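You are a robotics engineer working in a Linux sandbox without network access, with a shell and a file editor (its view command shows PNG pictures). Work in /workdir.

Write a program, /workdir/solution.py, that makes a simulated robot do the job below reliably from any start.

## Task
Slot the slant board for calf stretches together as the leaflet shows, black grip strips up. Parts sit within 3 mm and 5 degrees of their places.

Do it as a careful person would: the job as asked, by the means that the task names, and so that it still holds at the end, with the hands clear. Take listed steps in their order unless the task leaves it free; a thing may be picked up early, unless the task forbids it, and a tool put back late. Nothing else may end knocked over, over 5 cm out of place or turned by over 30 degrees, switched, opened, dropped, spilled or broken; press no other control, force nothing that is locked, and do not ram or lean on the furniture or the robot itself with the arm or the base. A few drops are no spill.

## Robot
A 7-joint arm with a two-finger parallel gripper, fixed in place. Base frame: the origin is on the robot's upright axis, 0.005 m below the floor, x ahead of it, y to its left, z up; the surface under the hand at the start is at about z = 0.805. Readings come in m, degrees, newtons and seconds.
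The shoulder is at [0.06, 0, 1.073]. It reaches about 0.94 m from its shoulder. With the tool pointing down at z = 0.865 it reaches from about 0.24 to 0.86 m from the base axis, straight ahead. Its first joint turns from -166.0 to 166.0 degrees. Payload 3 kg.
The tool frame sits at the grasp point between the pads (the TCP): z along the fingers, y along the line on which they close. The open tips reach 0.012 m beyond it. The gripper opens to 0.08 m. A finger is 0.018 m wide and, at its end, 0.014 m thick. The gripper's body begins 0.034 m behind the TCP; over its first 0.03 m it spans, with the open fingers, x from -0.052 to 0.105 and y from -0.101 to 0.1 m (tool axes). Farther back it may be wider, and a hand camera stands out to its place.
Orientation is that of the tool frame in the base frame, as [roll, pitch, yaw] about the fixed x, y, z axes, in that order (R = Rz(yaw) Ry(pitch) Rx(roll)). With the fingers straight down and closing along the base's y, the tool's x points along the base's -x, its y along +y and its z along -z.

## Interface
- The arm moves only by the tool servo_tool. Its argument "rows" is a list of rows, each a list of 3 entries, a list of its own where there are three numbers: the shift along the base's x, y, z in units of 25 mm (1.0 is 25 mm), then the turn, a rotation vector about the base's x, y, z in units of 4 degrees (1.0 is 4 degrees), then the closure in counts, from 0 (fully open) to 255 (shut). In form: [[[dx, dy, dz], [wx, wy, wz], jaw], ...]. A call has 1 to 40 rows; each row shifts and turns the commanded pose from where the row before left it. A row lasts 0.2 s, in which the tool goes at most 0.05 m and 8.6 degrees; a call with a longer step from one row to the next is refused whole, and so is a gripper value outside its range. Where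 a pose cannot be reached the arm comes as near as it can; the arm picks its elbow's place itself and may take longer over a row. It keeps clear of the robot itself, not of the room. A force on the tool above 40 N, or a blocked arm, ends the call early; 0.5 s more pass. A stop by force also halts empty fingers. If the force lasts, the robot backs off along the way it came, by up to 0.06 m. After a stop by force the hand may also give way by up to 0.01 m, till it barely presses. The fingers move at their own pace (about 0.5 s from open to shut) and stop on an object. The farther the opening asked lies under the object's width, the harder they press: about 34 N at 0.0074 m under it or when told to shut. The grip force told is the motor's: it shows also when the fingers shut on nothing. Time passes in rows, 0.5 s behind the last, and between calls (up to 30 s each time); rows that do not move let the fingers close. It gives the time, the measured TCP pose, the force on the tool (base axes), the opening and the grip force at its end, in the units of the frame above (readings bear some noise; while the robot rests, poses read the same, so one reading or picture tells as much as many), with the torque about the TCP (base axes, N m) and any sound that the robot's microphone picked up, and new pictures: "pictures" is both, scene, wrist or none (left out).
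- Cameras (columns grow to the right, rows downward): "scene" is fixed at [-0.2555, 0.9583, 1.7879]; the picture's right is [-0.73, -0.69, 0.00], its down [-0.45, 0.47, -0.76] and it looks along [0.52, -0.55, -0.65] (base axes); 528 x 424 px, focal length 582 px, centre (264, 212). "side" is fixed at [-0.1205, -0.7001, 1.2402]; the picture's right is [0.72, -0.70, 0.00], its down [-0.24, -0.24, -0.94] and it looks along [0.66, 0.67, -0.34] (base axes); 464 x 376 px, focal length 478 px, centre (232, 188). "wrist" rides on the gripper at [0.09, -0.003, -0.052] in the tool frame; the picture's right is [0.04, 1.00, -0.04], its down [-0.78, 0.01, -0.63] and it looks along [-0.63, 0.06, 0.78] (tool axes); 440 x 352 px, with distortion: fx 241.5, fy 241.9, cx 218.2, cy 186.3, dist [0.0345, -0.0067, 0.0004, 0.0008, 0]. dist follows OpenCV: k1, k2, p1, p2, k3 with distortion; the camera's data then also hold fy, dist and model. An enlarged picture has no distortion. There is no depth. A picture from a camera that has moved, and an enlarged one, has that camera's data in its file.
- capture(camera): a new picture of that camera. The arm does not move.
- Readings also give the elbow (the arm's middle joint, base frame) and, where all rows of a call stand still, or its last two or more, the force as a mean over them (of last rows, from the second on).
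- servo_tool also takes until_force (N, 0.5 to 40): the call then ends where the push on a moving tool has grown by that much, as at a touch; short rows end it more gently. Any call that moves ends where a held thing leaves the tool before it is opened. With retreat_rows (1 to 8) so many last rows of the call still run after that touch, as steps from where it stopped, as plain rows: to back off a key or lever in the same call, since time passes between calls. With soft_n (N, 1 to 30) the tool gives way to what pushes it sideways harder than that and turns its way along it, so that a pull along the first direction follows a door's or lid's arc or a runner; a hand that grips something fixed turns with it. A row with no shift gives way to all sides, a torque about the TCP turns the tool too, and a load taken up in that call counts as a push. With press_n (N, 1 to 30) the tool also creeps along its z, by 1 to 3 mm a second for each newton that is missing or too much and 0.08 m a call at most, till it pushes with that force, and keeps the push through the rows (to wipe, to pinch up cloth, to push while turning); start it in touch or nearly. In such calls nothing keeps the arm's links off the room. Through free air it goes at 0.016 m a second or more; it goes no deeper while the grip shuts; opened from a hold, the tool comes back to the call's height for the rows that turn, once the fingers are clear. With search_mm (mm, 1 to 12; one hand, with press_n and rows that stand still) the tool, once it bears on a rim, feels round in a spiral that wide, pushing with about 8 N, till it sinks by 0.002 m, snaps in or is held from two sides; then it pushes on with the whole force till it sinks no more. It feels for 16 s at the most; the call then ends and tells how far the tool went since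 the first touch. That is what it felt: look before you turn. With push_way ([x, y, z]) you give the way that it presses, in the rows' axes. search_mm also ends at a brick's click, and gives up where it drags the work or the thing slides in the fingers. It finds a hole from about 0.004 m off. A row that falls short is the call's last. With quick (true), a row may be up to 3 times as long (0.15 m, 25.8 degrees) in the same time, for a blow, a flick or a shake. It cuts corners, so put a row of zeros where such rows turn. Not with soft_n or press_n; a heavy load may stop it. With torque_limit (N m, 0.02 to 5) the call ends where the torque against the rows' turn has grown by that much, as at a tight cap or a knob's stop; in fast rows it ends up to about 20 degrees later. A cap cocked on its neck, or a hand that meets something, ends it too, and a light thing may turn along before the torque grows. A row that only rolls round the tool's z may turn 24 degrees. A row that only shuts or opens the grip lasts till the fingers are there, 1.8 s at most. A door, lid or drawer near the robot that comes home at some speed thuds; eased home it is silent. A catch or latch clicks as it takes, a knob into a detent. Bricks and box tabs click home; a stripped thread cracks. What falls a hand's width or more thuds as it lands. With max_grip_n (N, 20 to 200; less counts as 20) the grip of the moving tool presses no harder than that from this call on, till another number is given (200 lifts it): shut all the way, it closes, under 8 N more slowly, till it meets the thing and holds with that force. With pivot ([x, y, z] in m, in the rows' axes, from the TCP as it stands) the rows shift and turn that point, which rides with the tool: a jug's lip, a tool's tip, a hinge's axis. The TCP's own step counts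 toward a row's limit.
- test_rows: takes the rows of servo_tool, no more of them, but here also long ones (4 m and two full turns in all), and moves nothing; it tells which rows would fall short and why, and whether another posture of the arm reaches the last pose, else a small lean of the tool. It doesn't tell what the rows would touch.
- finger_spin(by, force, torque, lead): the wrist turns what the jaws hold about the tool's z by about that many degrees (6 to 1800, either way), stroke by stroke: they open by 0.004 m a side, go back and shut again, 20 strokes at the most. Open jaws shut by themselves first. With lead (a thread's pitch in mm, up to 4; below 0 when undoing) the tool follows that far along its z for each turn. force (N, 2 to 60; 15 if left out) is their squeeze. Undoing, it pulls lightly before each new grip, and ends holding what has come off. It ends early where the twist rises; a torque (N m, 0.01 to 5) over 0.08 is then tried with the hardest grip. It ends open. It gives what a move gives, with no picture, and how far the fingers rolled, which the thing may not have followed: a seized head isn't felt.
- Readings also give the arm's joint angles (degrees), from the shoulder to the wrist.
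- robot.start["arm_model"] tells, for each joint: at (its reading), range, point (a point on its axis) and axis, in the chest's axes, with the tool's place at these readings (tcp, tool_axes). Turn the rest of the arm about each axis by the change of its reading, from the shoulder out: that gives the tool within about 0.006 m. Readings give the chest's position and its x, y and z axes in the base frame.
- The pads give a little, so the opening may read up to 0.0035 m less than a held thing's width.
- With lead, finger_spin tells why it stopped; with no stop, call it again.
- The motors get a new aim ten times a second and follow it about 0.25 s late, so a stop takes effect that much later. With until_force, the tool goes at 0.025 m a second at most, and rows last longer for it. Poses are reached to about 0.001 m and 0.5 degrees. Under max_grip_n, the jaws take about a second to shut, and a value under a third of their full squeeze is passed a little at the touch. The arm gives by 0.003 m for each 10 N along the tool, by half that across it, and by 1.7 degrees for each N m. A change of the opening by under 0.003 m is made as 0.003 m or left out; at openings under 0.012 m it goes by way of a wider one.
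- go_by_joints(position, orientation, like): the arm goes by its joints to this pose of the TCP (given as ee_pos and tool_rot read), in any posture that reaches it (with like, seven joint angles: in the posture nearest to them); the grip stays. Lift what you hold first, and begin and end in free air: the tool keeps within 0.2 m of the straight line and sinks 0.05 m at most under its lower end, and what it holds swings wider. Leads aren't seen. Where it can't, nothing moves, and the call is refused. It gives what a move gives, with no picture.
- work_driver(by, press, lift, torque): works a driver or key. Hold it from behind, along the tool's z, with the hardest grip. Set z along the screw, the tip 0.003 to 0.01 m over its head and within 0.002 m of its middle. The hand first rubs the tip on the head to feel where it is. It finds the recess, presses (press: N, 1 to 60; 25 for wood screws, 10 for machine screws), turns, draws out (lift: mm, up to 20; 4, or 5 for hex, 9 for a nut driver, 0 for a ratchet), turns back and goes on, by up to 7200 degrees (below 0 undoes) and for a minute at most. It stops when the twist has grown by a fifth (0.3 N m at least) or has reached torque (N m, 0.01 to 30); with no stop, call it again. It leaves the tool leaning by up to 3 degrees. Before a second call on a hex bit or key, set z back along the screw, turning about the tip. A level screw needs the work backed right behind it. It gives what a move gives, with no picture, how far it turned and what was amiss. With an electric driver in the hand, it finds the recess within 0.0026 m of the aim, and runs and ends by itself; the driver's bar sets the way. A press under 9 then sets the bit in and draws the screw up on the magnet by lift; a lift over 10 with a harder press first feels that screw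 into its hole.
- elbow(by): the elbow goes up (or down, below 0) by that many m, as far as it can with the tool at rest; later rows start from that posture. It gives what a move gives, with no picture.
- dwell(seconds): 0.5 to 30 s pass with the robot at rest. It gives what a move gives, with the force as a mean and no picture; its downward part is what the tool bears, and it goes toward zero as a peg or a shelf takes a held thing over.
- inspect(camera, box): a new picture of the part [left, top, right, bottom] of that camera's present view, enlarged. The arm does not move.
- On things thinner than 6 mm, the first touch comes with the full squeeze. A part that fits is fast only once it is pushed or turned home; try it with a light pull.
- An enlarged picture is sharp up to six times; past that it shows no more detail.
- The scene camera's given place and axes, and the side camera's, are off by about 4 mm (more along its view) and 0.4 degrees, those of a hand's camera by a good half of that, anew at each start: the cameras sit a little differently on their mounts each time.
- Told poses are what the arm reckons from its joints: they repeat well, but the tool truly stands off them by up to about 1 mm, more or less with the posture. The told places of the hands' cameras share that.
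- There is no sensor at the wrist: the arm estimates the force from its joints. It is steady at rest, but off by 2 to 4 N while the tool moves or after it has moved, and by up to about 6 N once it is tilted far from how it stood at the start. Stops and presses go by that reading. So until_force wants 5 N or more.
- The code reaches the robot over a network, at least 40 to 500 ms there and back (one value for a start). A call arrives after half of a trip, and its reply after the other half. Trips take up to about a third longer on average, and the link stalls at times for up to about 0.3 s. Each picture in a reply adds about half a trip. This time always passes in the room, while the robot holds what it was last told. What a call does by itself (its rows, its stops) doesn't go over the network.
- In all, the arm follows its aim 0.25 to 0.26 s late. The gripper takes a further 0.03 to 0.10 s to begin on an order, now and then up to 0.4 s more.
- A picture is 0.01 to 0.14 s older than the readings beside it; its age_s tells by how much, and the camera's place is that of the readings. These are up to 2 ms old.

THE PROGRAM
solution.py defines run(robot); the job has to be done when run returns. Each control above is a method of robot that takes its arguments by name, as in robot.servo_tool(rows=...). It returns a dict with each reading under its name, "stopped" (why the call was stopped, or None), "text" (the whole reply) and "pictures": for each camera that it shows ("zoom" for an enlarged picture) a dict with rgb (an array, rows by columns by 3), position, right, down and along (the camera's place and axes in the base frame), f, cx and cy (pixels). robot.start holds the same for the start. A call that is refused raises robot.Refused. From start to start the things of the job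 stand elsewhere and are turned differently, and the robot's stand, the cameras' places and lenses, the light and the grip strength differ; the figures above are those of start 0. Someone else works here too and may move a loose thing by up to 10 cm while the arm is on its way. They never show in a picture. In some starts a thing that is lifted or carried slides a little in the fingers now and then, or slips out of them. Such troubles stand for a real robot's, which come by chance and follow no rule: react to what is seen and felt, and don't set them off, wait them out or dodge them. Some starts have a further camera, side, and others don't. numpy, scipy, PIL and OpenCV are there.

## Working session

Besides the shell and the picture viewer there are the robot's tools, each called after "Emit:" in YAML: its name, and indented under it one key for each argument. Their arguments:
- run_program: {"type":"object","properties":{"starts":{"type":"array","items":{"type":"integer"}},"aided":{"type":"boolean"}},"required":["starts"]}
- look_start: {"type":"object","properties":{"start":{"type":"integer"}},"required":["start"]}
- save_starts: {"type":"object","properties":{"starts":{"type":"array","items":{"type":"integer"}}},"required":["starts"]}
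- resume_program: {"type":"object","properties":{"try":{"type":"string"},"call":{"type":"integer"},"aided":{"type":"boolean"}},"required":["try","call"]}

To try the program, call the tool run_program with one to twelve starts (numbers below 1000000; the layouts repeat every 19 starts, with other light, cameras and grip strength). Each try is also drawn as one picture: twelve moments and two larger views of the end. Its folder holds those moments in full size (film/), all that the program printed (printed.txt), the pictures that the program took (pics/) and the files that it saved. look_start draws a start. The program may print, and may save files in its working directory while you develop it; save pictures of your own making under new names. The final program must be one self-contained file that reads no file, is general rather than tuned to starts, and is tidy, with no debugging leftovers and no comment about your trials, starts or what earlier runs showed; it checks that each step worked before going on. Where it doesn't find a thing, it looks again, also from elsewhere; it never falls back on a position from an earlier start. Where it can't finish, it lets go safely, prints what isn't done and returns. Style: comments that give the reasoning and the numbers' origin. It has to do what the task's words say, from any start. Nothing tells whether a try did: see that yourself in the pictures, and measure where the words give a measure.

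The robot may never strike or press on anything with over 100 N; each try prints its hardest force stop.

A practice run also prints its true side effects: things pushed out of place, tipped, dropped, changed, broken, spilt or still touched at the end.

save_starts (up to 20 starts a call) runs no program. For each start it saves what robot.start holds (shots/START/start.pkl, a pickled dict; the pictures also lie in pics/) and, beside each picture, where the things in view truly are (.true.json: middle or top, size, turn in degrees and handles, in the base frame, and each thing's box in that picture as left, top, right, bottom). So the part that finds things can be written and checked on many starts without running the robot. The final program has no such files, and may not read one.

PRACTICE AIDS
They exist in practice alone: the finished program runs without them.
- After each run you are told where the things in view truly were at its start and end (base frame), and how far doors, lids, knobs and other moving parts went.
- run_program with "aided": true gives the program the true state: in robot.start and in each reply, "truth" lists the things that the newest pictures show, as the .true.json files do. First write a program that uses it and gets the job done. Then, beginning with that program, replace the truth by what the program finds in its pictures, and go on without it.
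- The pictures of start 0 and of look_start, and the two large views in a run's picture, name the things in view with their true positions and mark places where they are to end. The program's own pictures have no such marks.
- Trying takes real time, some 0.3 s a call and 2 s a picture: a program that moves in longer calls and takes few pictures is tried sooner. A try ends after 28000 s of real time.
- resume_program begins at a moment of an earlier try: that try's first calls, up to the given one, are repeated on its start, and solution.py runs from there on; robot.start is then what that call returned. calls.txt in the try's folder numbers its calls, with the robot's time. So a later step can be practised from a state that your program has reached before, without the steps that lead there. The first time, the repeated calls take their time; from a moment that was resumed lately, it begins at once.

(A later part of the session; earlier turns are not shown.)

```bash
cd /workdir && cat src/40_arm.py src/45_plan.py src/55_planner.py
```

```text
# --------------------------------------------------------------------------------------
# The arm and its camera.
# --------------------------------------------------------------------------------------

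class Trouble(Exception):
    """A step did not work."""


DOWN = turn(180 * Y)    # fingers down, the camera looking along +x


def tool_axes(heading, pitch=0.0):
    """The camera looks towards the heading; pitch turns it further down."""
    return turn(heading * Z) @ turn(pitch * Y) @ DOWN


def tilt_of(tool):
    return 180 - lean(tool)


def between(a, b, share):
    return a @ twist(untwist(inv(a) @ b) * share)


class Arm:
    def __init__(self, robot):
        self.robot = robot
        self.take(robot.start)
        # Rows count from the commanded pose, which the sticky joints miss by some 0.5 mm.
        self.aim = self.pose
        self.jaw = self.counts(self.opening)
        model = robot.start["arm_model"]
        self.shoulder = 1000 * (np.array(robot.start["chest position"]) + model["point"][0])
        pictures = robot.start["pictures"]
        self.mount = inv(self.pose) @ camera_pose(pictures["wrist"])
        self.camera = Camera("wrist", pictures["wrist"])

    def take(self, reply):
        self.reply = reply
        self.pose = pose(Rotation.from_euler("xyz", reply["tool_rot"], degrees=True).as_matrix(),
                         1000 * np.array(reply["ee_pos"]))
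        self.opening = 1000 * reply["gripper_width"]
        self.force = np.array(reply["wrist_force"])

    @staticmethod
    def counts(opening):
        return int(np.clip(round(255 * (1 - opening / FULLY_OPEN)), 0, 255))

    def send(self, frames, **options):
        """One row for each pose. Returns why the arm stopped early, or None."""
        for first in range(0, len(frames), 40):
            path = [self.aim] + frames[first:first + 40]
            rows = [[((b - a)[:3, 3] / 25).tolist(), (untwist(b @ inv(a))[3:] / 4).tolist(), self.jaw]
                    for a, b in zip(path, path[1:])]
            self.take(self.robot.servo_tool(rows=rows, **options))
            if self.reply["stopped"]:
                self.aim = self.pose
                if "left the tool" in self.reply["stopped"]:
                    raise Trouble("the part has slipped out of the fingers")
                return self.reply["stopped"]
            self.aim = path[-1]
        return None

    def move(self, goal, speed=150.0, **options):
        """Straight to the goal, at so many mm a second."""
        distance, angle = apart(self.aim, goal)
        count = int(max(distance / (0.2 * speed), angle / min(speed / 10, 8))) + 1
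        return self.send([between(self.aim, goal, (k + 1) / count) for k in range(count)],
                         **options)

    def nudge(self, step, speed=25.0, **options):
        return self.move(shift(*step) @ self.aim, speed, **options)

    def set_jaws(self, opening, **options):
        self.jaw = self.counts(opening)
        self.send([self.aim] * 2, **options)

    def polar(self, frame):
        """A tool pose as bearing from the shoulder, reach, height, turn of the hand against
        that bearing, and tilt. The wrist turns from -119 to 209 degrees in these terms."""
        out = frame[:3, 3] - self.shoulder
        tilt = np.cross(-Z, frame[:3, 2])
        tilt = unit(tilt) * np.degrees(np.arccos(np.clip(-frame[2, 2], -1, 1)))
        heading = bearing(-(turn(-tilt) @ frame)[:3, 0])
        azimuth = bearing(out)
        return np.r_[azimuth, norm(out[:2]), frame[2, 3], wrap(heading - azimuth - 45) + 45,
                     carry(turn(-azimuth * Z), tilt)]

    def from_polar(self, polar):
        azimuth, reach, height, hand = polar[:4]
        return (shift(*self.shoulder[:2]) @ turn(azimuth * Z) @ shift(reach, 0, height)
                @ turn(polar[4:]) @ tool_axes(hand))

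    def spare_reach(self, frame):
        """How much farther the arm could stretch. Its last bend lies 207 mm behind the
        TCP, and the links from there to the shoulder add up to 807 mm."""
        wrist = carry(frame, -207 * Z) - self.shoulder
        along = wrist @ frame[:3, 2]
        return 719 - np.hypot(np.sqrt(wrist @ wrist - along ** 2) - 88, along)

    def wrist(self, frame):
        """With the elbow up: the wrist's place, its bend, and the hand's turn on it.

        Upper arm and forearm span 327 and 393 mm; the forearm's axis dips 12 degrees more."""
        fingers, last = frame[:3, 2], carry(frame, -207 * Z) - self.shoulder
        forearm = unit(last) - 0.5 * Z
        for _ in range(4):
            link = unit(forearm - (forearm @ fingers) * fingers)
            wrist = last - 88 * link
            cosine = (wrist @ wrist + 393 ** 2 - 327 ** 2) / (2 * 393 * norm(wrist))
            dip = np.degrees(np.arccos(min(cosine, 1))) + 12
            forearm = carry(turn(dip * unit(np.cross(Z, wrist))), unit(wrist))
        return wrist, np.degrees(np.arccos(forearm @ fingers)), wrap(bearing(-link @ frame[:3, :3]) - 45) + 45

    def reaches(self, frame):
        """Whether the pose keeps clear of the joints' limits and of a straight wrist. The
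        more the hand is tilted, the more depends on the elbow, so the wider the margins."""
        margin = max(tilt_of(frame) - 25, 0) / 2
        if self.spare_reach(frame) < 4 + 2 * margin or not -125 < self.polar(frame)[3] < 200:
            return False
        _, bend, hand = self.wrist(frame)
        return bend > 12 + margin and margin - 116 < hand < 200 - margin

    def raise_elbow(self):
        """The elbow drifts sideways as the arm works; on top it is clear of the desk."""
        elbow = 1000 * np.array(self.reply["elbow"]) - self.shoulder
        if abs(elbow @ unit(np.cross(Z, self.wrist(self.pose)[0]))) > 80:
            self.take(self.robot.elbow(by=0.2))
            self.aim = self.pose

    @functools.lru_cache
    def hand_points(self, opening):
        """Points all over the hand, in the tool's frame; close together on the fingers."""
        return np.concatenate([skin_points(block, 4.5 if block[:, 2].max() > -10 else 8
                                           if block[:, 2].max() > -100 else 20)
                               for block in hand_blocks(opening, self.mount[:3, 3])])

    def drawn_in(self, frame, spare=15.0):
        """The pose, moved towards the robot as far as it takes to be in easy reach."""
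        polar = self.polar(frame)
        while self.spare_reach(self.from_polar(polar)) < spare:
            polar[1] -= 2
        return self.from_polar(polar)

    def travel(self, goal, height):
        """Round the robot to the goal, crossing over at no less than the height."""
        start, end = self.polar(self.aim), self.polar(goal)
        stations = [start]
        for polar in (start, end):
            raised = shift(z=max(height - polar[2], 0)) @ self.from_polar(polar)
            stations.append(self.polar(self.drawn_in(raised)))
        stations = np.array(stations + [end])
        # Rows of at most 42 mm and 7.5 degrees, the first and last ones shorter.
        legs = np.diff(stations, axis=0)
        lengths = norm(np.c_[np.radians(legs[:, 0]) * stations[:, 1].max(), legs[:, 1:3]], axis=1)
        angles = abs(legs[:, 0] + legs[:, 3]) + norm(legs[:, 4:], axis=1) + abs(legs[:, 0]) / 2
        marks = np.r_[0, np.cumsum(np.maximum(lengths / 42, angles / 7.5) + 1e-6)]
        steps = np.r_[0.3, 0.6, np.ones(int(marks[-1])), 0.6, 0.3]
        moments = np.cumsum(steps) / steps.sum() * marks[-1]
        path = np.transpose([np.interp(moments, marks, column) for column in stations.T])
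        stopped = self.send([self.from_polar(polar) for polar in path])
        if stopped:
            raise Trouble(f"the arm stopped on its way ({stopped})")
        # With no load on the tool, a lasting gap between aim and pose is an error in the aim.
        self.aim = between(self.aim, self.pose, 0.25)
        self.raise_elbow()

    def viewpoint(self, point, distance, heading, pitch):
        """A tool pose that has the point in the middle of the camera's clear field, which
        lies 28 degrees off the fingers."""
        axes = tool_axes(heading, pitch)
        ahead = self.mount[:3, 3] + carry(turn(-28 * Y), distance * Z)
        return self.leant_in(shift(*(point - carry(axes, ahead))) @ axes, point)

    def leant_in(self, frame, point, spare=20.0):
        """The pose, swung about the point towards the robot until it is in easy reach."""
        swing = turn(unit(np.cross(point - self.shoulder, Z)))
        for _ in range(45):
            if self.spare_reach(frame) < spare:
                frame = shift(*point) @ swing @ shift(*-point) @ frame
        return self.drawn_in(frame)

    def look(self, points, camera=None):
        """A picture enlarged to frame the points, from a fixed camera or else the hand's."""
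        lens = self.mount[:3, 3] if camera else None
        blocks = [carry(self.pose, block) for block in hand_blocks(self.opening, lens)]
        if camera:
            place = camera_pose(camera.lens) @ camera.error
            cube = box([-1, 1], [-1, 1], [-1, 1])
            joints = self.shoulder, 1000 * np.array(self.reply["elbow"]), carry(self.pose, -230 * Z)
            blocks += [np.r_[a + 65 * cube, b + 65 * cube] for a, b in zip(joints, joints[1:])]
        else:
            camera, place = self.camera, self.pose @ self.mount
        reply = self.robot.inspect(camera=camera.name, box=camera.crop(carry(inv(place), points)))
        return View(reply["pictures"]["zoom"], camera, self.pose, blocks,
                    norm(points.mean(0) - place[:3, 3]))

    def settle(self, goal, points, axis):
        """Nudge the tool until the points (in its frame) are within 0.8 mm of where the goal
        has them, seen along the axis. The joints stick and jump, so it gets no better."""
        for _ in range(2):
            misses = carry(goal, points) - carry(self.pose, points)
            misses -= np.outer(misses @ axis, axis)
            if norm(misses, axis=1).max() < 0.8:
                return
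            spin = untwist(goal @ inv(self.pose))[3:] @ axis
            middle = carry(self.pose, points).mean(0)
            self.send([shift(*(middle + 0.4 * misses.mean(0))) @ turn(0.4 * spin * axis)
                       @ shift(*-middle) @ self.aim])

    def stir(self, way, advance, radius):
        """Advance while circling three times, out to the radius and back to the middle."""
        side = unit(np.cross(way, self.aim[:3, 0]))
        rows = np.arange(1, 27)
        radii = np.interp(rows, [1, 24, 26], [0.45 * radius, radius, 0])
        depths = np.interp(rows, [0, 2, 20], [0, 0.4 * advance, advance])
        return self.send([shift(*(carry(turn(45 * row * way), size * side) + depth * way)) @ self.aim
                          for row, size, depth in zip(rows, radii, depths)])



# --------------------------------------------------------------------------------------
# Where the parts go, and the ways to hold them.
# --------------------------------------------------------------------------------------

def leaflet(scale, near_side):
    """Steps 2 to 6 of the leaflet: each part's name and pose in the plate's frame.

    The tall rib goes first, because beside the low one it is in the hand's way. The slats
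    go from the heel bar upwards, so the uphill finger always has room."""
    steps = [(name, shift(x) @ turn(90 * Z)) for name, (x, *_) in RIBS.items()]
    steps += [("wedge", shift(y=side * GAUGE)) for side in (near_side, -near_side)]
    for name, along in zip(["heel bar"] + ["slat"] * 5, PEGS):
        steps.append((name, on_slope(along) @ shift(z=BARS[name][2]) @ turn(90 * Z)))
    return [(name, pose(frame[:3, :3], frame[:3, 3] * scale)) for name, frame in steps]


def twins(name, frame):
    """The poses in which a part looks and fits the same."""
    return [frame] if name == "wedge" else [frame, frame @ turn(180 * Z)]


def stances(name):
    """The axes that can point up while the part rests on a level surface."""
    return [Z, -X, Y, -Y] + [X] * (name != "wedge") + [-Z] * (name in ("slat", *RIBS))


def turns_left(name, up):
    """How many quarter turns it takes to set a part upright, given its axis that points up.

    The hand is too wide to roll a part over near the desk; it can only tip it about the
    line on which the jaws close. So the way leads over standing on end. The tall rib is
    wider than the jaws open, so lying flat it is first taken by its tab."""
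    axis = abs(up).argmax()
    return (1, 3 if name == "tall rib" else 2, 0 if up[2] > 0 else 2)[axis]


def entry_tilt(below, scale, depth):
    """How a slat, gripped `depth` below its top, gets onto its pegs: the angle by which it
    leans uphill, and the height of its underside above the slope when it is let go.

    The gap to the part below is narrower than a finger (9 mm at the heel bar, 14 mm at a
    slat). Leaning lifts the downhill fingertip over that part while the pegs are already in
    the holes. This is the least lean that gets them half in, or else as deep as they go."""
    _, half, height = np.multiply(BARS["slat"], scale)
    _, their_half, their_height = np.multiply(BARS[below], scale)
    wall = scale * (PEGS[1] - PEGS[0] if below == "heel bar" else PEGS[2] - PEGS[1]) - their_half
    angles = np.radians(np.arange(38))
    over = their_height + 0.5 - (height - depth) / np.cos(angles) - wall * np.tan(angles)
    heights = np.maximum(half * np.sin(angles), over).clip(scale * PEG_LENGTH / 2)
    return np.degrees(angles[heights.argmin()]), heights.min()


class Grip:
    """The tool's pose in a part's frame, and the part's width there. The hand may come in
    rolled by a few degrees; the part lines up with the pads as they close."""

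    def __init__(self, frame, width, cost=0.0, roll=0.0):
        self.frame, self.width, self.cost = frame, width, cost
        self.rolled = frame @ turn(roll * X)


def sunk(depth, pitch):
    """A pitched tool whose fingertips' foremost corner lies at z = depth."""
    corners = carry(turn(pitch * Y), box([-FINGER_HALF_WIDTH, FINGER_HALF_WIDTH], [0], [TIP]))
    return shift(z=depth - corners[:, 2].max()) @ turn(pitch * Y)


@functools.lru_cache
def fitting_grips(name, scale):
    """The grips with which a part can be put in its place: from above, near its centre of
    mass. Boards are taken with the whole pad; bars so that the fingers clear what is below."""
    top = on_slope(160) if name == "wedge" else shift(z=RIBS[name][2] if name in RIBS else 0)
    top = pose(top[:3, :3], top[:3, 3] * scale) @ turn(180 * X)
    depth = {"slat": 11, "heel bar": 18}.get(name, 25)
    width = 2 * scale * (BARS[name][1] if name in BARS else BOARD)
    pitches = (0, 10, -10) if name in BARS else (0, 10, -10, 20, -20)
    # The far wedge may stand so far off that the hand only gets there leaning.
    rolls = range(-10, 11, 2) if name == "wedge" else (0, 3, -3)
    return [Grip(top @ shift(slide) @ sunk(depth, pitch) @ turn(flip * Z), width,
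                 abs(slide) / 12 + abs(pitch) / 10 + abs(roll) / 2 + (name == "wedge") * flip / 60, roll)
            for flip, slide, pitch, roll in itertools.product((0, 180), range(-24, 25, 12), pitches, rolls)]


@functools.lru_cache
def all_grips(name, scale):
    """Every grip with both pads well on the part. The cost grows with the twist that the
    part's weight can put on the pads."""
    part = Part(name, np.eye(4), scale)
    solids, corners = part.solids(), part.corners()
    inside = box(*map(np.arange, corners.min(0) + 1, corners.max(0), [2] * 3))
    inside = inside[depth_in(inside, solids) > 0]
    weight = 8 * len(inside) * 7e-6     # newtons, for wood of 700 kg a cubic metre
    pad = box(range(-8, 9, 4), [0], range(-5, 12, 4))
    grips = []
    for (across, entry), sign in itertools.product(itertools.permutations((X, Y, Z), 2), (-1, 1)):
        face = pose(np.c_[np.cross(across, sign * entry), across, sign * entry])
        low, high = np.sort(carry(inv(face), corners), axis=0)[[0, -1]]
        depths = {min(depth, high[2] - low[2] - 1.2) for depth in (14, 22)}
        for x in np.arange(low[0] + 1, high[0], 2 if across is X else 5):
            probes = carry(face, box([x], np.linspace(low[1] + 1, high[1] - 1, 9), [0]))
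            surface = passage(probes, face[:3, 2], solids)[0].min()
            for depth, pitch in itertools.product(depths, (0, 15, -15, 33, -33, 45, -45)):
                frame = face @ shift(x, 0, surface) @ sunk(depth, pitch)
                near, far = passage(carry(frame, pad), across, solids)
                touch = pad[(near < near.min() + 5) & (far > far.max() - 5)]
                if 0 < far.max() - near.min() < FULLY_OPEN - 2.5 and len(touch) > 4:
                    lever = norm((carry(inv(frame), inside.mean(0)) - touch.mean(0))[::2])
                    radius = norm(touch - touch.mean(0), axis=1).mean()
                    grips += [Grip(frame @ shift(y=(near.min() + far.max()) / 2) @ turn(flip * Z),
                                   far.max() - near.min(), weight * lever / radius / 5 + 20 / len(touch))
                              for flip in (0, 180)]
    return grips


# --------------------------------------------------------------------------------------
# Choosing grips, and spots on the desk to set parts down.
# --------------------------------------------------------------------------------------

MOST_TILT = 60.0    # beyond this the wrist comes near the desk


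class Planner:
    def __init__(self, arm, scene):
        self.arm, self.scene = arm, scene
        self.failed = []    # tool poses at which a grip has failed

    def hand_fits(self, tool, opening, parts, floor):
        """Whether the hand is 1 mm clear of the parts, and its body above the floor."""
        own = self.arm.hand_points(round(opening * 2) / 2)
        points = carry(tool, own)
        if points[own[:, 2] < -37, 2].min() < floor or points[:, 2].min() < self.scene.table - 1.5:
            return False
        for part in parts:
            corners = part.corners()
            near = points[((points > corners.min(0) - 6) & (points < corners.max(0) + 6)).all(1)]
            if len(near) and depth_in(near, part.solids(pegs=True)).max() > -1:
                return False
        return True

    def opening_for(self, part, grip, obstacles):
        """The widest opening with which the hand can come in for the grip, or None."""
        scene, tool = self.scene, part.pose @ grip.rolled
        # Off the bare desk there may be the parts' stands, which are up to 30 mm high.
        floor = scene.table + (8 if part.on_bare_desk else 32)
        others = [other for other in obstacles if other is not part and not other.held]
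        openings = [min(grip.width + 2 * room, FULLY_OPEN) for room in (8, 5, 3, 1.6)]
        if (self.hand_fits(part.pose @ grip.frame, openings[-1], [part], floor)
                and self.hand_fits(tool, openings[-1], others, floor) and self.arm.reaches(tool)):
            for opening in openings:
                if all(self.hand_fits(tool @ shift(z=-back), opening, others, floor) for back in (0, 15, 35)):
                    return opening
        return None

    def cost(self, part, grip):
        """A grip is dearer where one like it has failed, and with the camera turned outwards."""
        tool = part.pose @ grip.rolled
        failures = sum(np.less(apart(tool, other), (15, 12)).all() for other in self.failed)
        return grip.cost + 3 * failures + abs(self.arm.polar(tool)[3] - 20) / 100

    def fitting_grip(self, part, obstacles):
        """The best grip and opening for putting the part straight in its place, or None."""
        found, least = None, np.inf
        grips = fitting_grips(part.name, part.scale) if lean(part.pose) < 40 else []
        for cost, k in sorted((self.cost(part, grip), k) for k, grip in enumerate(grips)):
            opening = cost < least and self.opening_for(part, grips[k], obstacles)
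            if opening and cost + 5 / (opening - grips[k].width) < least:
                found, least = (grips[k], opening), cost + 5 / (opening - grips[k].width)
        return found

    def moves(self, part, obstacles, most_turns):
        """Grips, openings and stances for setting the part down with at most so many quarter
        turns left: the best one for each way of the hand, in order of merit."""
        options = []
        for grip in all_grips(part.name, part.scale):
            tilt = tilt_of(part.pose @ grip.frame)
            for up in stances(part.name) if tilt < MOST_TILT else ():
                left, then = turns_left(part.name, up), np.degrees(np.arccos(np.clip(-up @ grip.frame[:3, 2], -1, 1)))
                if left <= most_turns and then < MOST_TILT:
                    options.append((self.cost(part, grip) + 10 * left + (tilt + then) / 40, grip, up))
        done = set()
        for _, grip, up in sorted(options, key=lambda option: option[0]):
            way = tuple(np.r_[grip.frame[:3, :3].ravel(), up].round(2))
            opening = way not in done and self.opening_for(part, grip, obstacles)
            if opening and self.hand_fits(resting(part, up, self.scene.table).pose @ grip.frame,
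                                          opening, [], self.scene.table + 8):
                done.add(way)
                yield grip, opening, up

    def spot_for(self, part, grip, up, obstacles):
        """The part as it will stand on the bare desk, or None. The hand has to get there,
        and get at it again for the next move."""
        arm, desk = self.arm, self.scene.bare_desk()
        model = resting(part, up, 0)
        hand = carry(model.pose @ grip.frame, thinned(arm.hand_points(FULLY_OPEN), 150))
        options = []
        for heading in range(0, 360, 15):
            outline, low = (desk.spots[:, None] + carry(turn(heading * Z), points)
                            for points in (model.outline(), hand))
            # What stands may topple, so it wants more room than a bar that lies.
            room = desk.below(outline, desk.room).min(1).clip(max=20 + model.corners()[:, 2].max() / 2)
            risk = (desk.below(low, desk.clutter) * ramp(hand[:, 2], 250, 50)).mean(1)
            worth = (room - 300 * risk - norm(desk.spots - part.middle(), axis=1) / 50
                     - (norm(desk.spots - arm.shoulder, axis=1) - 650).clip(0) / 10)
            options += [(worth[k], heading, desk.spots[k]) for k in np.flatnonzero(room > 6)]
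        obstacles = [other for other in obstacles if other is not part]
        tries = dict.fromkeys(range(0, 360, 15), 0)
        for _, heading, spot in sorted(options, key=lambda option: -option[0]):
            placed = part.at(shift(*spot) @ turn(heading * Z) @ model.pose)
            placed.on_bare_desk = True
            if tries[heading] < 4 and arm.spare_reach(placed.pose @ grip.frame) > 40:
                tries[heading] += 1
                left = turns_left(part.name, up)
                if self.opening_for(placed, grip, obstacles) and (
                        next(self.moves(placed, obstacles, left - 1), None) if left
                        else self.fitting_grip(placed, obstacles)):
                    return placed
        return None
```

```bash
cd /workdir && cat src/50_scene.py; cat dev/hooks.py
```

```text
# --------------------------------------------------------------------------------------
# What is known of the work place, and the looks that keep it up to date.
# --------------------------------------------------------------------------------------

class Scene:
    def __init__(self, arm):
        self.arm = arm
        self.plate = self.held = None
        self.built, self.loose, self.cameras = [], [], []
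        self.missing = []   # names of parts that have to be found again, and where they were
        # A first guess, good to about 15 mm: the desk is 270 mm below the shoulder.
        self.table, self.scale = arm.shoulder[2] - 270, 1.0

    def others(self, part=None):
        parts = [self.plate, self.held] + self.built + self.loose
        return [other for other in parts if other is not None and other is not part]

    def forget(self, part):
        for parts in (self.loose, self.built):
            if part in parts:
                parts.remove(part)
        self.missing.append((part.name, part.middle()))

    def go(self, goal):
        """Cross over to a pose, with the hand and what it holds above all parts."""
        arm = self.arm
        hang = TIP
        if self.held:
            hang = max(tool[2, 3] - self.held.corners(tool)[:, 2].min() for tool in (arm.aim, goal))
        arm.travel(goal, self.table + 195 + hang)

    def pictures_of(self, points, distance):
        """Look down at each point in turn, from the nearer end of the list. The camera
        zigzags, for views from along one line can't tell an edge from a stripe on the desk."""
        arm, views = self.arm, []
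        if norm(points[0] - arm.pose[:3, 3]) > norm(points[-1] - arm.pose[:3, 3]):
            points = points[::-1]
        for point, pitch in zip(points, itertools.cycle((12, 28))):
            self.go(arm.viewpoint(point, distance, bearing(point - arm.shoulder), pitch))
            views.append(arm.look(point + box([-220, 220], [-220, 220], [0])))
        return views

    def fixed_views(self, points):
        return [self.arm.look(points, camera) for camera in self.cameras]

    def facing(self, frame):
        """Tool axes, fingers down, with the camera on the robot's side along the frame's x."""
        way = frame[:3, 0] * np.sign(frame[:3, 0] @ (frame[:3, 3] - self.arm.shoulder))
        return tool_axes(bearing(way))

    # ---- the plate and the cameras -------------------------------------------------

    def find_plate(self):
        """Scan an arc in front of the robot; failing that, wider and farther ones."""
        arm = self.arm
        for reach, azimuths in ((500, range(-20, 81, 20)), (430, range(-90, 121, 21)),
                                (650, range(-90, 121, 15))):
            views = self.pictures_of([carry(shift(*arm.shoulder[:2]) @ turn(azimuth * Z),
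                                            [reach, 0, self.table]) for azimuth in azimuths], 520)
            arm.camera.grey = np.median([view.rgb.mean() for view in views])
            plates = []
            for scale in (0.96, 1.04):
                plate = Part("plate", np.eye(4), scale)
                plates += find(plate, at_rest(plate, [np.eye(4)], views, self.table - FELT), views, [])
            dbg('plates', [(round(p.score, 2), p.pose[:3, 3].round(), p.scale) for p in plates])
            if plates:
                self.plate = max(plates, key=lambda plate: plate.score)
                return
        raise Trouble("the base plate is nowhere to be seen")

    def calibrate(self):
        """Views of the plate from all round give its pose, the kit's scale and the error in
        the camera's told pose; a touch ties the camera's height to the fingertips."""
        arm, plate = self.arm, self.plate
        plate.pose = shift(*plate.pose[:3, 3]) @ turn(bearing(plate.pose[:3, 0]) * Z)
        azimuth = bearing(plate.pose[:3, 3] - arm.shoulder)
        arm.camera.error, views = np.eye(4), []
        for x, distance, hand, pitch in ((0, 400, 0, 30), (0, 330, -80, 10), (-70, 190, 0, 15),
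                                         (70, 190, 0, 15), (0, 330, 0, -10), (0, 260, 90, 15),
                                         (0, 330, 170, 0)):
            goal = arm.viewpoint(carry(plate.pose, x * X), distance, azimuth + hand, pitch)
            arm.travel(goal, self.table + 205 if distance > 200 else 0)
            views.append(arm.look(plate.corners()))
            if len(views) == 1:
                fixed = [arm.look(plate.corners(), Camera(name, picture))
                         for name, picture in arm.robot.start["pictures"].items() if name != "wrist"]
        slack = [10, 10, 15, 0.05, 0.05, 3]
        fit([plate], views, slack, reaches=(12, 8, 8, 5, 3, 2, 1, 0.6), scale_slack=0.05,
            camera_slack=[2.5, 2.5, 5, 0.3, 0.3, 0.3])
        dbg('plate', [round(judge(plate, [v]), 2) for v in views], untwist(plate.pose), plate.scale * 100, untwist(arm.camera.error))
        if min(judge(plate, [view]) for view in (views[0], views[-1])) < 0.3:
            raise Trouble("the base plate has moved while it was measured")
        touch = shift(*carry(plate.pose, [15, 0, TIP])) @ self.facing(plate.pose @ turn(90 * Z))
        arm.jaw = arm.counts(0)
        self.go(shift(z=15) @ touch)
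        met = arm.move(shift(z=-8) @ touch, 10, until_force=6)
        arm.nudge(-2 * Z)
        late = touch[2, 3] - arm.pose[2, 3]
        dbg('touch', late, arm.force)
        arm.nudge(40 * Z, 100)
        arm.jaw = arm.counts(FULLY_OPEN)
        if not met:
            raise Trouble("the base plate is not where it was seen")
        arm.camera.error = shift(*(late * arm.mount[2, :3])) @ arm.camera.error
        fit([plate], views, slack, reaches=(1.5, 1, 0.6), scale_slack=0.05,
            camera_slack=[2, 1e-2, 1e-2, 0.3, 0.3, 0.3])
        dbg('plate', judge(plate, views), untwist(plate.pose), plate.scale * 100, untwist(arm.camera.error))
        self.scale = plate.scale
        self.table = plate.pose[2, 3] - PLATE[2] * plate.scale
        self.cameras = [view.camera for view in fixed if self.line_up(view)]

    def line_up(self, view):
        """Correct a fixed camera by its view of the plate; it is told some 10 mm off there."""
        plate, camera = self.plate, view.camera
        camera.grey = 1.1 * view.rgb.mean()
        moves = box(range(-45, 46, 3), range(-45, 46, 3), [0]) @ view.pose[:3, :3].T
        seen = best(plate, np.array([shift(*move) @ plate.pose for move in moves]), [view], 1)[0]
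        told, true = unit(carry(inv(view.pose), [seen[:3, 3], plate.pose[:3, 3]]))
        camera.error = turn(np.degrees(np.cross(told, true)))
        fit([plate], [view], 1e-4, reaches=(6, 4, 2.5, 1.5, 1), camera_slack=[4, 4, 15, 0.4, 0.4, 0.4])
        dbg('camera', camera.name, judge(plate, [view]), untwist(camera.error), view.id)
        return judge(plate, [view]) > SEEN

    # ---- the loose parts -----------------------------------------------------------

    def survey(self):
        """Pictures of the desk on both sides of the plate and behind it."""
        desk = shift(*self.plate.pose[:2, 3], self.table) @ self.facing(
            self.plate.pose @ turn(90 * Z)) @ DOWN
        spots = [(30, -700), (30, -580), (30, -460), (30, -340), (20, -220), (190, -90), (190, 0),
                 (190, 90), (0, 220), (0, 340), (0, 460), (0, 580)]
        return self.pictures_of(carry(desk, [(x, y, 30) for x, y in spots]), 470)

    def pictures_round(self, spot):
        along = 75 * unit(np.cross(Z, spot - self.arm.shoulder))
        spot = np.r_[spot[:2], self.table + 30]
        return self.pictures_of([spot - along, spot - along, spot + along, spot + along], 420)

    def find_missing(self, views):
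        for name in ("tall rib", "heel bar", "low rib", "slat", "wedge"):
            entries = [k for k, (other, _) in enumerate(self.missing) if other == name]
            part = Part(name, np.eye(4), self.scale)
            if entries:
                rough = at_rest(part, [np.eye(4)], views, self.table)
                for found in find(part, rough, views, self.others(), len(entries)):
                    dbg('found', name, found.score, found.middle(), bearing(found.pose[:3, 0]), lean(found.pose))
                    self.loose.append(found)
                    del self.missing[entries.pop()]

    def close_views(self, part, heading, points):
        arm, views = self.arm, []
        top = carry(part.pose, grip_base(part)[:3, 3])
        goal = arm.viewpoint(top, 260 if part.name == "wedge" else 230, heading, 15)
        for side in (-1, 1):
            self.go(arm.leant_in(goal @ shift(y=55 * side), top))
            views.append(arm.look(points))
        return views

    def track(self, part, views, slack, reaches):
        """Make a loose part's pose exact; if it isn't there any more, it counts as missing."""
        before = part.pose
        fit([part], views, slack, self.others(part), reaches)
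        part.score = judge(part, views, self.others(part))
        dbg('track', part.name, part.score, untwist(inv(before) @ part.pose), [v.id for v in views])
        if part.score < SEEN:
            self.forget(part)
            raise Trouble(f"the {part.name} is not where it was seen")

    # ---- the held part and the build -----------------------------------------------

    def measure_hold(self):
        """Measure how the part sits in the fingers; it may have slid or turned between them."""
        arm, held = self.arm, self.held
        others = self.others(held)
        views = [arm.look(carry(arm.pose, box([5, 88], [-20, 20], [-8])))]
        views += self.fixed_views(held.corners(arm.pose))
        seen = held.at(held.pose, held=True)
        fit([seen], views, [1, 0.2, 1, 0.1, 0.6, 0.1], others, reaches=(2, 1.5, 1, 0.6))
        seen.score = judge(seen, views, others)
        dbg('hold', seen.score, [round(judge(seen, [v], others), 2) for v in views], untwist(inv(held.pose) @ seen.pose), [v.id for v in views])
        slides = box((0, -7, 7), (0, -5, 5, -10, 10, -17, 17, -25, 25), (0, -4, 4, 8, 13, 19))
        for along, pitch, drop in sorted(slides, key=norm):
            if seen.score > SURE:
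                break
            slid = held.at(shift(along, 0, drop) @ turn(pitch * Y) @ held.pose, held=True)
            fit([slid], views, [5, 0.1, 5, 0.05, 5, 0.05], others, reaches=(5, 3, 1.5, 0.7))
            slid.score = judge(slid, views, others)
            if slid.score > seen.score + 0.05:
                seen = slid
                dbg('SLID', seen.score, untwist(seen.pose @ inv(held.pose)))
        held.pose = seen.pose

    def measure_build(self, views, parts):
        """Update the poses of the plate and of the given parts on it."""
        plate, before = self.plate, self.plate.pose
        fit([plate], views, [5, 5, 0.05, 0.02, 0.02, 2], self.others(plate), (7, 4, 2.5, 1.5, 1, 0.6))
        plate.score = judge(plate, views, self.others())
        dbg('build', plate.score, untwist(inv(before) @ plate.pose), [v.id for v in views])
        if plate.score < SEEN:
            plate.pose = before
            self.find_build()
            raise Trouble("the base plate has moved")
        self.move_build(before)
        if parts:
            fit(parts, views, [1, 1, 0.7, 0.5, 0.3, 1], self.others(), reaches=(2, 1.2, 0.8, 0.6))
        for part in parts:
            part.score = judge(part, views, self.others())
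            dbg('  ', part.name, part.score, untwist(inv(plate.pose @ part.place) @ part.pose))

    def move_build(self, plate_before):
        for part in self.built:
            part.pose = self.plate.pose @ inv(plate_before) @ part.pose

    def find_build(self):
        plate, before = self.plate, self.plate.pose
        views = self.pictures_round(plate.middle())
        for found in find(plate, at_rest(plate, [np.eye(4)], views, self.table - FELT), views, self.loose):
            swing = bearing(found.pose[:3, 0]) - bearing(before[:3, 0])
            plate.pose = pose((turn(swing * Z) @ before)[:3, :3], np.r_[found.pose[:2, 3], before[2, 3]])
            dbg('found build', found.score, untwist(inv(before) @ plate.pose))
            self.move_build(before)

# ---- development hooks ----
import pickle, time, traceback
_LOG = []; _T0 = time.time(); _views = []; _ov = {}; _f = open('trace.txt', 'w')
def dbg(*a):
    print(*[np.round(x, 2) if isinstance(x, (np.ndarray, float, np.floating)) else x for x in a], file=_f, flush=True)
np.set_printoptions(suppress=True, linewidth=200, legacy='1.25')
class _Spy:
    def __init__(s, r): s.r = r; s.start = r.start; s.Refused = r.Refused; s.n = 0; s.truth = {}
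    def __getattr__(s, k):
        def f(**a):
            s.n += 1
            r = getattr(s.r, k)(**a)
            if 'truth' in r and k == 'inspect': _LOG.append((s.n, r['truth']))
            if 'ee_pos' in r:
                extra = [l for l in r['text'].split('\n') if l.split(':')[0] not in ('time_s','ee_pos','tool_rot','wrist_force','wrist_torque','gripper_width','finger_force','joint angles','elbow','chest position','chest axes','mean force',"joints allow a turn about the tool's z of")]
                dbg('   #%d t%.0f' % (s.n, r['time_s']), len(a.get('rows', [])), {q: v for q, v in a.items() if q not in ('rows', 'push_way')} or '', np.array(r['ee_pos']) * 1000, 'F', r['wrist_force'], 'w', round(r['gripper_width'] * 1000, 1), r['finger_force'], 'q', np.array(r['joint angles']).astype(int), *extra)
            return r
        return f
_look = Arm.look
def look(self, *a, **k):
    v = _look(self, *a, **k); v.id = self.robot.n; _views.append((v.id, v.tool, self.opening, _cams.index(v.camera), v.hand)); return v
Arm.look = look
_send = Arm.send
def send(self, *a, **k):
    r = _send(self, *a, **k); _f.seek(_f.tell() - 1); dbg(' lag', (self.pose - self.aim)[:3, 3].round(1), untwist(self.pose @ inv(self.aim))[3:].round(1)); return r
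Arm.send = send
_judge = judge
def judge(part, views, others=(), *a, **k):
    sc = _judge(part, views, others, *a, **k)
    for v in views:
        pts = v.edge_points(part, others)[0]
        _ov.setdefault(getattr(v, 'id', 0), []).append((part.name, part.held, part.pose, part.scale, sc, v.project(carry(part.stretched(v.tool), pts)).astype('f2')))
    return sc
RESUME = None
import io
class _P(pickle.Pickler):
    def persistent_id(s, o):
        if isinstance(o, _Spy): return ('spy',)
        if isinstance(o, Shape): return ('shape', [k for k, v in SHAPES.items() if v is o][0])
        if isinstance(o, type) and globals().get(o.__name__) is o and o.__module__ == Job.__module__: return ('class', o.__name__)
_step = Job.step
def step(self):
    dbg('=====', self.steps[min(len(self.scene.built), 9)][0], self.arm.robot.n)
    with open('state_%d.pkl' % self.arm.robot.n, 'wb') as f: _P(f).dump(self.__dict__)
    return _step(self)
Job.step = step
_prepare = Job.prepare
def prepare(self):
    if not RESUME: return _prepare(self)
    spy = self.arm.robot
    class U(pickle.Unpickler):
        def persistent_load(s, p): return spy if p[0] == 'spy' else SHAPES[p[1]] if p[0] == 'shape' else globals()[p[1]]
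    self.__dict__.update(U(io.BytesIO(_STATE)).load()); spy.n = RESUME; self.arm.take(spy.start); _cams[:] = [self.arm.camera] + self.scene.cameras
Job.prepare = prepare
_ainit = Arm.__init__
def _arminit(self, robot):
    if RESUME: self.robot = robot; self.shoulder = np.array([60, 0, 1073.])
    else: _ainit(self, robot)
Arm.__init__ = _arminit
_run = run
def run(robot):
    spy = _Spy(robot)
    try: _run(spy)
    except Exception: dbg(traceback.format_exc()); raise
    finally:
        dbg('real', time.time() - _T0, 'cpu', time.process_time())
        pickle.dump(dict(truth=_LOG, views=_views, ov=_ov, cam=[(c.error, c.grey) for c in _cams]), open('log.pkl', 'wb'))
_cams = []; _ci = Camera.__init__
def _cinit(self, *a): _ci(self, *a); _cams.append(self)
Camera.__init__ = _cinit
```

```bash
cd /workdir && cat src/60_job.py
```

```text
# --------------------------------------------------------------------------------------
# The job.
# --------------------------------------------------------------------------------------

class Job:
    def __init__(self, robot):
        self.arm = Arm(robot)
        self.scene = Scene(self.arm)
        self.steps = []

    # ---- picking up ----------------------------------------------------------------

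    def choose_grip(self, part, depth, obstacles):
        """The best tool pose and opening for taking the part from above, or None."""
        arm, base = self.arm, part.pose @ grip_base(part)
        solids = [planes for other in obstacles if other is not part for planes in other.solids()]
        options = []
        # Only a bar is free to turn as the jaws close; the boards stand between rails.
        rolls = (0, 4, -4, 8, -8, 12, -12) if part.name in BARS else (0, 2, -2, 4, -4)
        for flip, slide, pitch, roll in itertools.product(
                (0, 180), (0, -12, 12, -24, 24), (0, 10, -10, 20), rolls):
            tool = (base @ shift(slide, 0, TIP - depth) @ turn(roll * X) @ turn(flip * Z)
                    @ turn(180 * X) @ turn(pitch * Y))
            hand = arm.polar(tool)[3]
            if arm.spare_reach(tool) > 4 and -118 < hand < 195:
                cost = abs(slide) / 12 + abs(pitch) / 10 + abs(roll) / 2
                if part.name == "wedge":
                    cost += 3 * (flip != 0)
                else:
                    cost += abs(hand - 20) / 100
                options += [(cost + loss, tool, grip_width(part) + 2 * room)
                            for loss, room in ((0, 8), (0.2, 5), (0.6, 3), (1.5, 1.8))]
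        for _, tool, opening in sorted(options, key=lambda option: option[0]):
            points = carry(tool, hand_points(opening, arm.mount[0, 3]))
            if depth_in(points, solids).max() < -1.2:
                return tool, opening
        return None

    def pick(self, part, depth):
        arm, scene = self.arm, self.scene
        tool, _ = self.choose_grip(part, depth, scene.others())
        views = scene.close_views(part, bearing(-tool[:3, 0]), part.corners())
        scene.track(part, views, 5, (4, 2.5, 1.5, 1, 0.6))
        grip = self.choose_grip(part, depth, scene.others())
        if not grip:
            raise Trouble(f"the hand can't get at the {part.name}")
        tool, opening = grip
        dbg('grip', untwist(inv(part.pose @ grip_base(part) @ turn(180 * X)) @ tool), opening, arm.spare_reach(tool), arm.polar(tool))
        arm.jaw = arm.counts(opening)
        scene.go(arm.drawn_in(tool @ shift(z=-depth - 20), 2))
        before = part.pose
        scene.track(part, [arm.look(part.corners())], [1, 1, 0.3, 0.2, 0.2, 1], (2.5, 1.5, 1, 0.6))
        tool = part.pose @ inv(before) @ tool
        arm.move(tool @ shift(z=-depth - 5), 60)
        if arm.move(tool, 25, until_force=9):
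            scene.forget(part)
            raise Trouble(f"the fingers met something at the {part.name}")
        arm.set_jaws(0)
        scene.loose.remove(part)
        scene.held = part.at(self.between_pads(inv(arm.pose) @ part.pose), held=True)
        if not self.holds():
            raise Trouble(f"the {part.name} is not in the fingers")
        arm.move(arm.drawn_in(shift(z=30) @ arm.aim, 2), 60)

    @staticmethod
    def between_pads(frame):
        """The nearest pose in the tool's frame that has the part's faces flat on the pads."""
        across = frame[:3, 1] * np.sign(frame[1, 1])
        frame = turn(np.degrees(np.cross(across, Y))) @ frame
        return shift(y=-frame[1, 3]) @ frame

    def holds(self):
        return abs(self.arm.opening - grip_width(self.scene.held) + 1.5) < 3

    # ---- putting together ----------------------------------------------------------

    def carriers(self, name):
        below = RIBS if name == "wedge" else ["wedge"] if name in BARS else []
        return [part for part in self.scene.built if part.name in below]

    def seat(self, name, place):
        """Where the part has to go, by the parts that carry it, and its mating points."""
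        plate, scale = self.scene.plate, self.scene.scale
        goal = plate.pose @ place
        if name in RIBS:
            return goal, box([-RIBS[name][1], RIBS[name][1]], [0], [-TAB]) * scale
        if name == "wedge":
            mates = np.array([(x, 0, z) for x, z in WEDGE_NOTCHES]) * scale
        else:
            mates = box([-GAUGE, GAUGE], [0], [-BARS[name][2]]) * scale
        ideal, actual = carry(goal, mates), []
        for point in ideal:
            carrier = max(self.carriers(name), key=lambda part: depth_in(point, part.solids()))
            actual.append(carry(carrier.pose @ inv(plate.pose @ carrier.place), point))
        swing = wrap(bearing(actual[1] - actual[0]) - bearing(ideal[1] - ideal[0]))
        dbg('seat', ((np.array(actual) - ideal) @ goal[:3, :3]).ravel(), swing)
        return shift(*np.mean(actual, 0)) @ turn(swing * Z) @ shift(*-ideal.mean(0)) @ goal, mates

    def place(self, place):
        arm, scene = self.arm, self.scene
        held, plate, scale = scene.held, scene.plate, scene.scale
        name = held.name
        place = min(twins(name, place), key=lambda frame: abs(
            arm.polar(plate.pose @ frame @ inv(held.pose))[3] - 20))
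        above = {"wedge": 105, "tall rib": 40, "low rib": 75}.get(name, 60)
        views = []
        for side in (-1, 1):
            frame = shift(z=above) @ plate.pose @ place @ shift(y=40 * side) @ inv(held.pose)
            scene.go(frame) if side < 0 else arm.move(frame)
            views.append(arm.look(plate.corners()))
        scene.measure_build(views, self.carriers(name))
        goal, mates = self.seat(name, place)
        up = goal[:3, 2]
        tilt, stop = 0.0, 0.0
        if name == "slat":
            depth = TIP - held.pose[2, 3]
            tilt, stop = entry_tilt(scene.built[-1].name, scale, depth)
            dbg('entry', depth, tilt, stop)
        middle = carry(goal, mates).mean(0)
        leaning = shift(*middle) @ turn(tilt * plate.pose[:3, 1]) @ shift(*-middle) @ goal
        gates = np.array({"wedge": [85, 43, 23], "tall rib": [TAB], "low rib": [TAB]}.get(name, [PEG_LENGTH])) * scale

        def tool(height):
            return shift(*(height * up)) @ leaning @ inv(held.pose)

        def height(frame):
            return (carry(frame @ held.pose, mates).mean(0) - middle) @ up

        def show(what):
            dbg(what, ((carry(arm.pose @ held.pose, mates) - carry(goal, mates)) @ goal[:3, :3]).ravel(), 'aim', height(arm.aim), 'stop', stop)

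        arm.move(tool(gates[0] + 40))
        arm.move(tool(gates[0] + 22), 60)
        scene.measure_hold()
        clear = gates[0] + 1.5 + HOLE_RADIUS * np.sin(np.radians(tilt))
        arm.move(tool(clear + 12), 40)
        arm.move(tool(clear), 20, until_force=7)
        arm.settle(tool(clear), carry(held.pose, mates), up)
        show('settled')
        for gate in gates:
            if height(arm.aim) > gate + 5:
                arm.nudge((gate + 1 - height(arm.aim)) * up, 15, until_force=7)
                show('at gate %.1f' % gate)
            arm.stir(-up, min(height(arm.aim) - max(gate - 2, stop - 0.3), 5), 1.8)
            show('stirred')
        for radius in (2.2, 3, 3, 4):
            arm.nudge((stop - (0.3 if name == "slat" else 3) - height(arm.aim)) * up, 8, until_force=7)
            show('lowered')
            if height(arm.pose) < stop + 2:
                break
            arm.stir(-up, 2.5, radius)
            show('stirred')
        else:
            raise Trouble(f"the {name} does not go in")
        part = held.at(goal)
        if name == "slat":
            dbg('before release', [v.id for v in scene.fixed_views(part.corners())])
        arm.set_jaws(grip_width(held) + 10)
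        scene.held = None
        part.place = place
        scene.built.append(part)
        arm.move(arm.aim @ shift(z=-45), 50)
        if name == "slat":
            dbg('released', [v.id for v in scene.fixed_views(part.corners())])
            press = goal @ shift(z=TIP) @ turn(180 * X) @ turn(180 * Z * (arm.pose[:3, 0] @ goal[:3, 0] < 0))
            arm.jaw = arm.counts(0)
            uphill = np.cross(plate.pose[:3, 1], up)
            arm.move(shift(*(2 * uphill)) @ press @ shift(z=-25), 60)
            if tilt > 15:
                for along, above in ((2, 16), (-6.5, 9.5), (-8.5, -2)):
                    arm.move(shift(*(along * uphill + above * up) * scale) @ press, 10, until_force=7)
                    dbg('arc', untwist(inv(press) @ arm.pose), [v.id for v in scene.fixed_views(part.corners())])
                arm.nudge(6 * up)
                arm.move(press @ shift(z=-14), 60)
            arm.move(press @ shift(z=3), 15, until_force=10)
            dbg('pressed', untwist(inv(press) @ arm.pose))
            arm.move(press @ shift(z=-45), 80)
        arm.jaw = arm.counts(FULLY_OPEN)
        scene.measure_build(scene.close_views(part, bearing(-arm.pose[:3, 0]), plate.corners()), [part])

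    def prepare(self):
        scene = self.scene
        scene.find_plate()
        scene.calibrate()
        near = -np.sign(scene.plate.pose[:3, 1] @ (scene.plate.pose[:3, 3] - self.arm.shoulder))
        self.steps = leaflet(scene.scale, near)
        scene.missing = [(name, None) for name, _ in self.steps]

    def step(self):
        scene = self.scene
        name, place = self.steps[len(scene.built)]
        if not scene.held:
            if scene.missing and scene.missing[-1][1] is not None:
                scene.find_missing(scene.pictures_round(scene.missing[-1][1]))
            if scene.missing:
                scene.find_missing(scene.survey())
            depth = 25 if name not in BARS else 16 if name == "heel bar" else 8 if scene.built[-1].name == "heel bar" else 10
            parts = [p for p in scene.loose if p.name == name and self.choose_grip(p, depth, scene.others())]
            if not parts:
                raise Trouble(f"no {name} is to be had")
            self.pick(min(parts, key=lambda p: norm(p.middle() - scene.plate.middle())), depth)
        self.place(place)

    def regroup(self):
        """After a step has failed: back off, and take note if the part has left the fingers."""
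        arm, scene = self.arm, self.scene
        if scene.held and not self.holds():
            scene.forget(scene.held.at(arm.pose @ scene.held.pose))
            scene.held = None
            arm.set_jaws(arm.opening + 10)
        arm.nudge(25 * (arm.pose @ scene.held.pose)[:3, 2] if scene.held else -40 * arm.pose[:3, 2])
        if not scene.held:
            arm.jaw = arm.counts(FULLY_OPEN)


def run(robot):
    job = Job(robot)
    for _ in range(3):
        try:
            if not job.steps:
                job.prepare()
            while len(job.scene.built) < len(job.steps):
                job.step()
            return
        except Trouble as trouble:
            print(trouble); dbg('TROUBLE', trouble)
            job.regroup()
```

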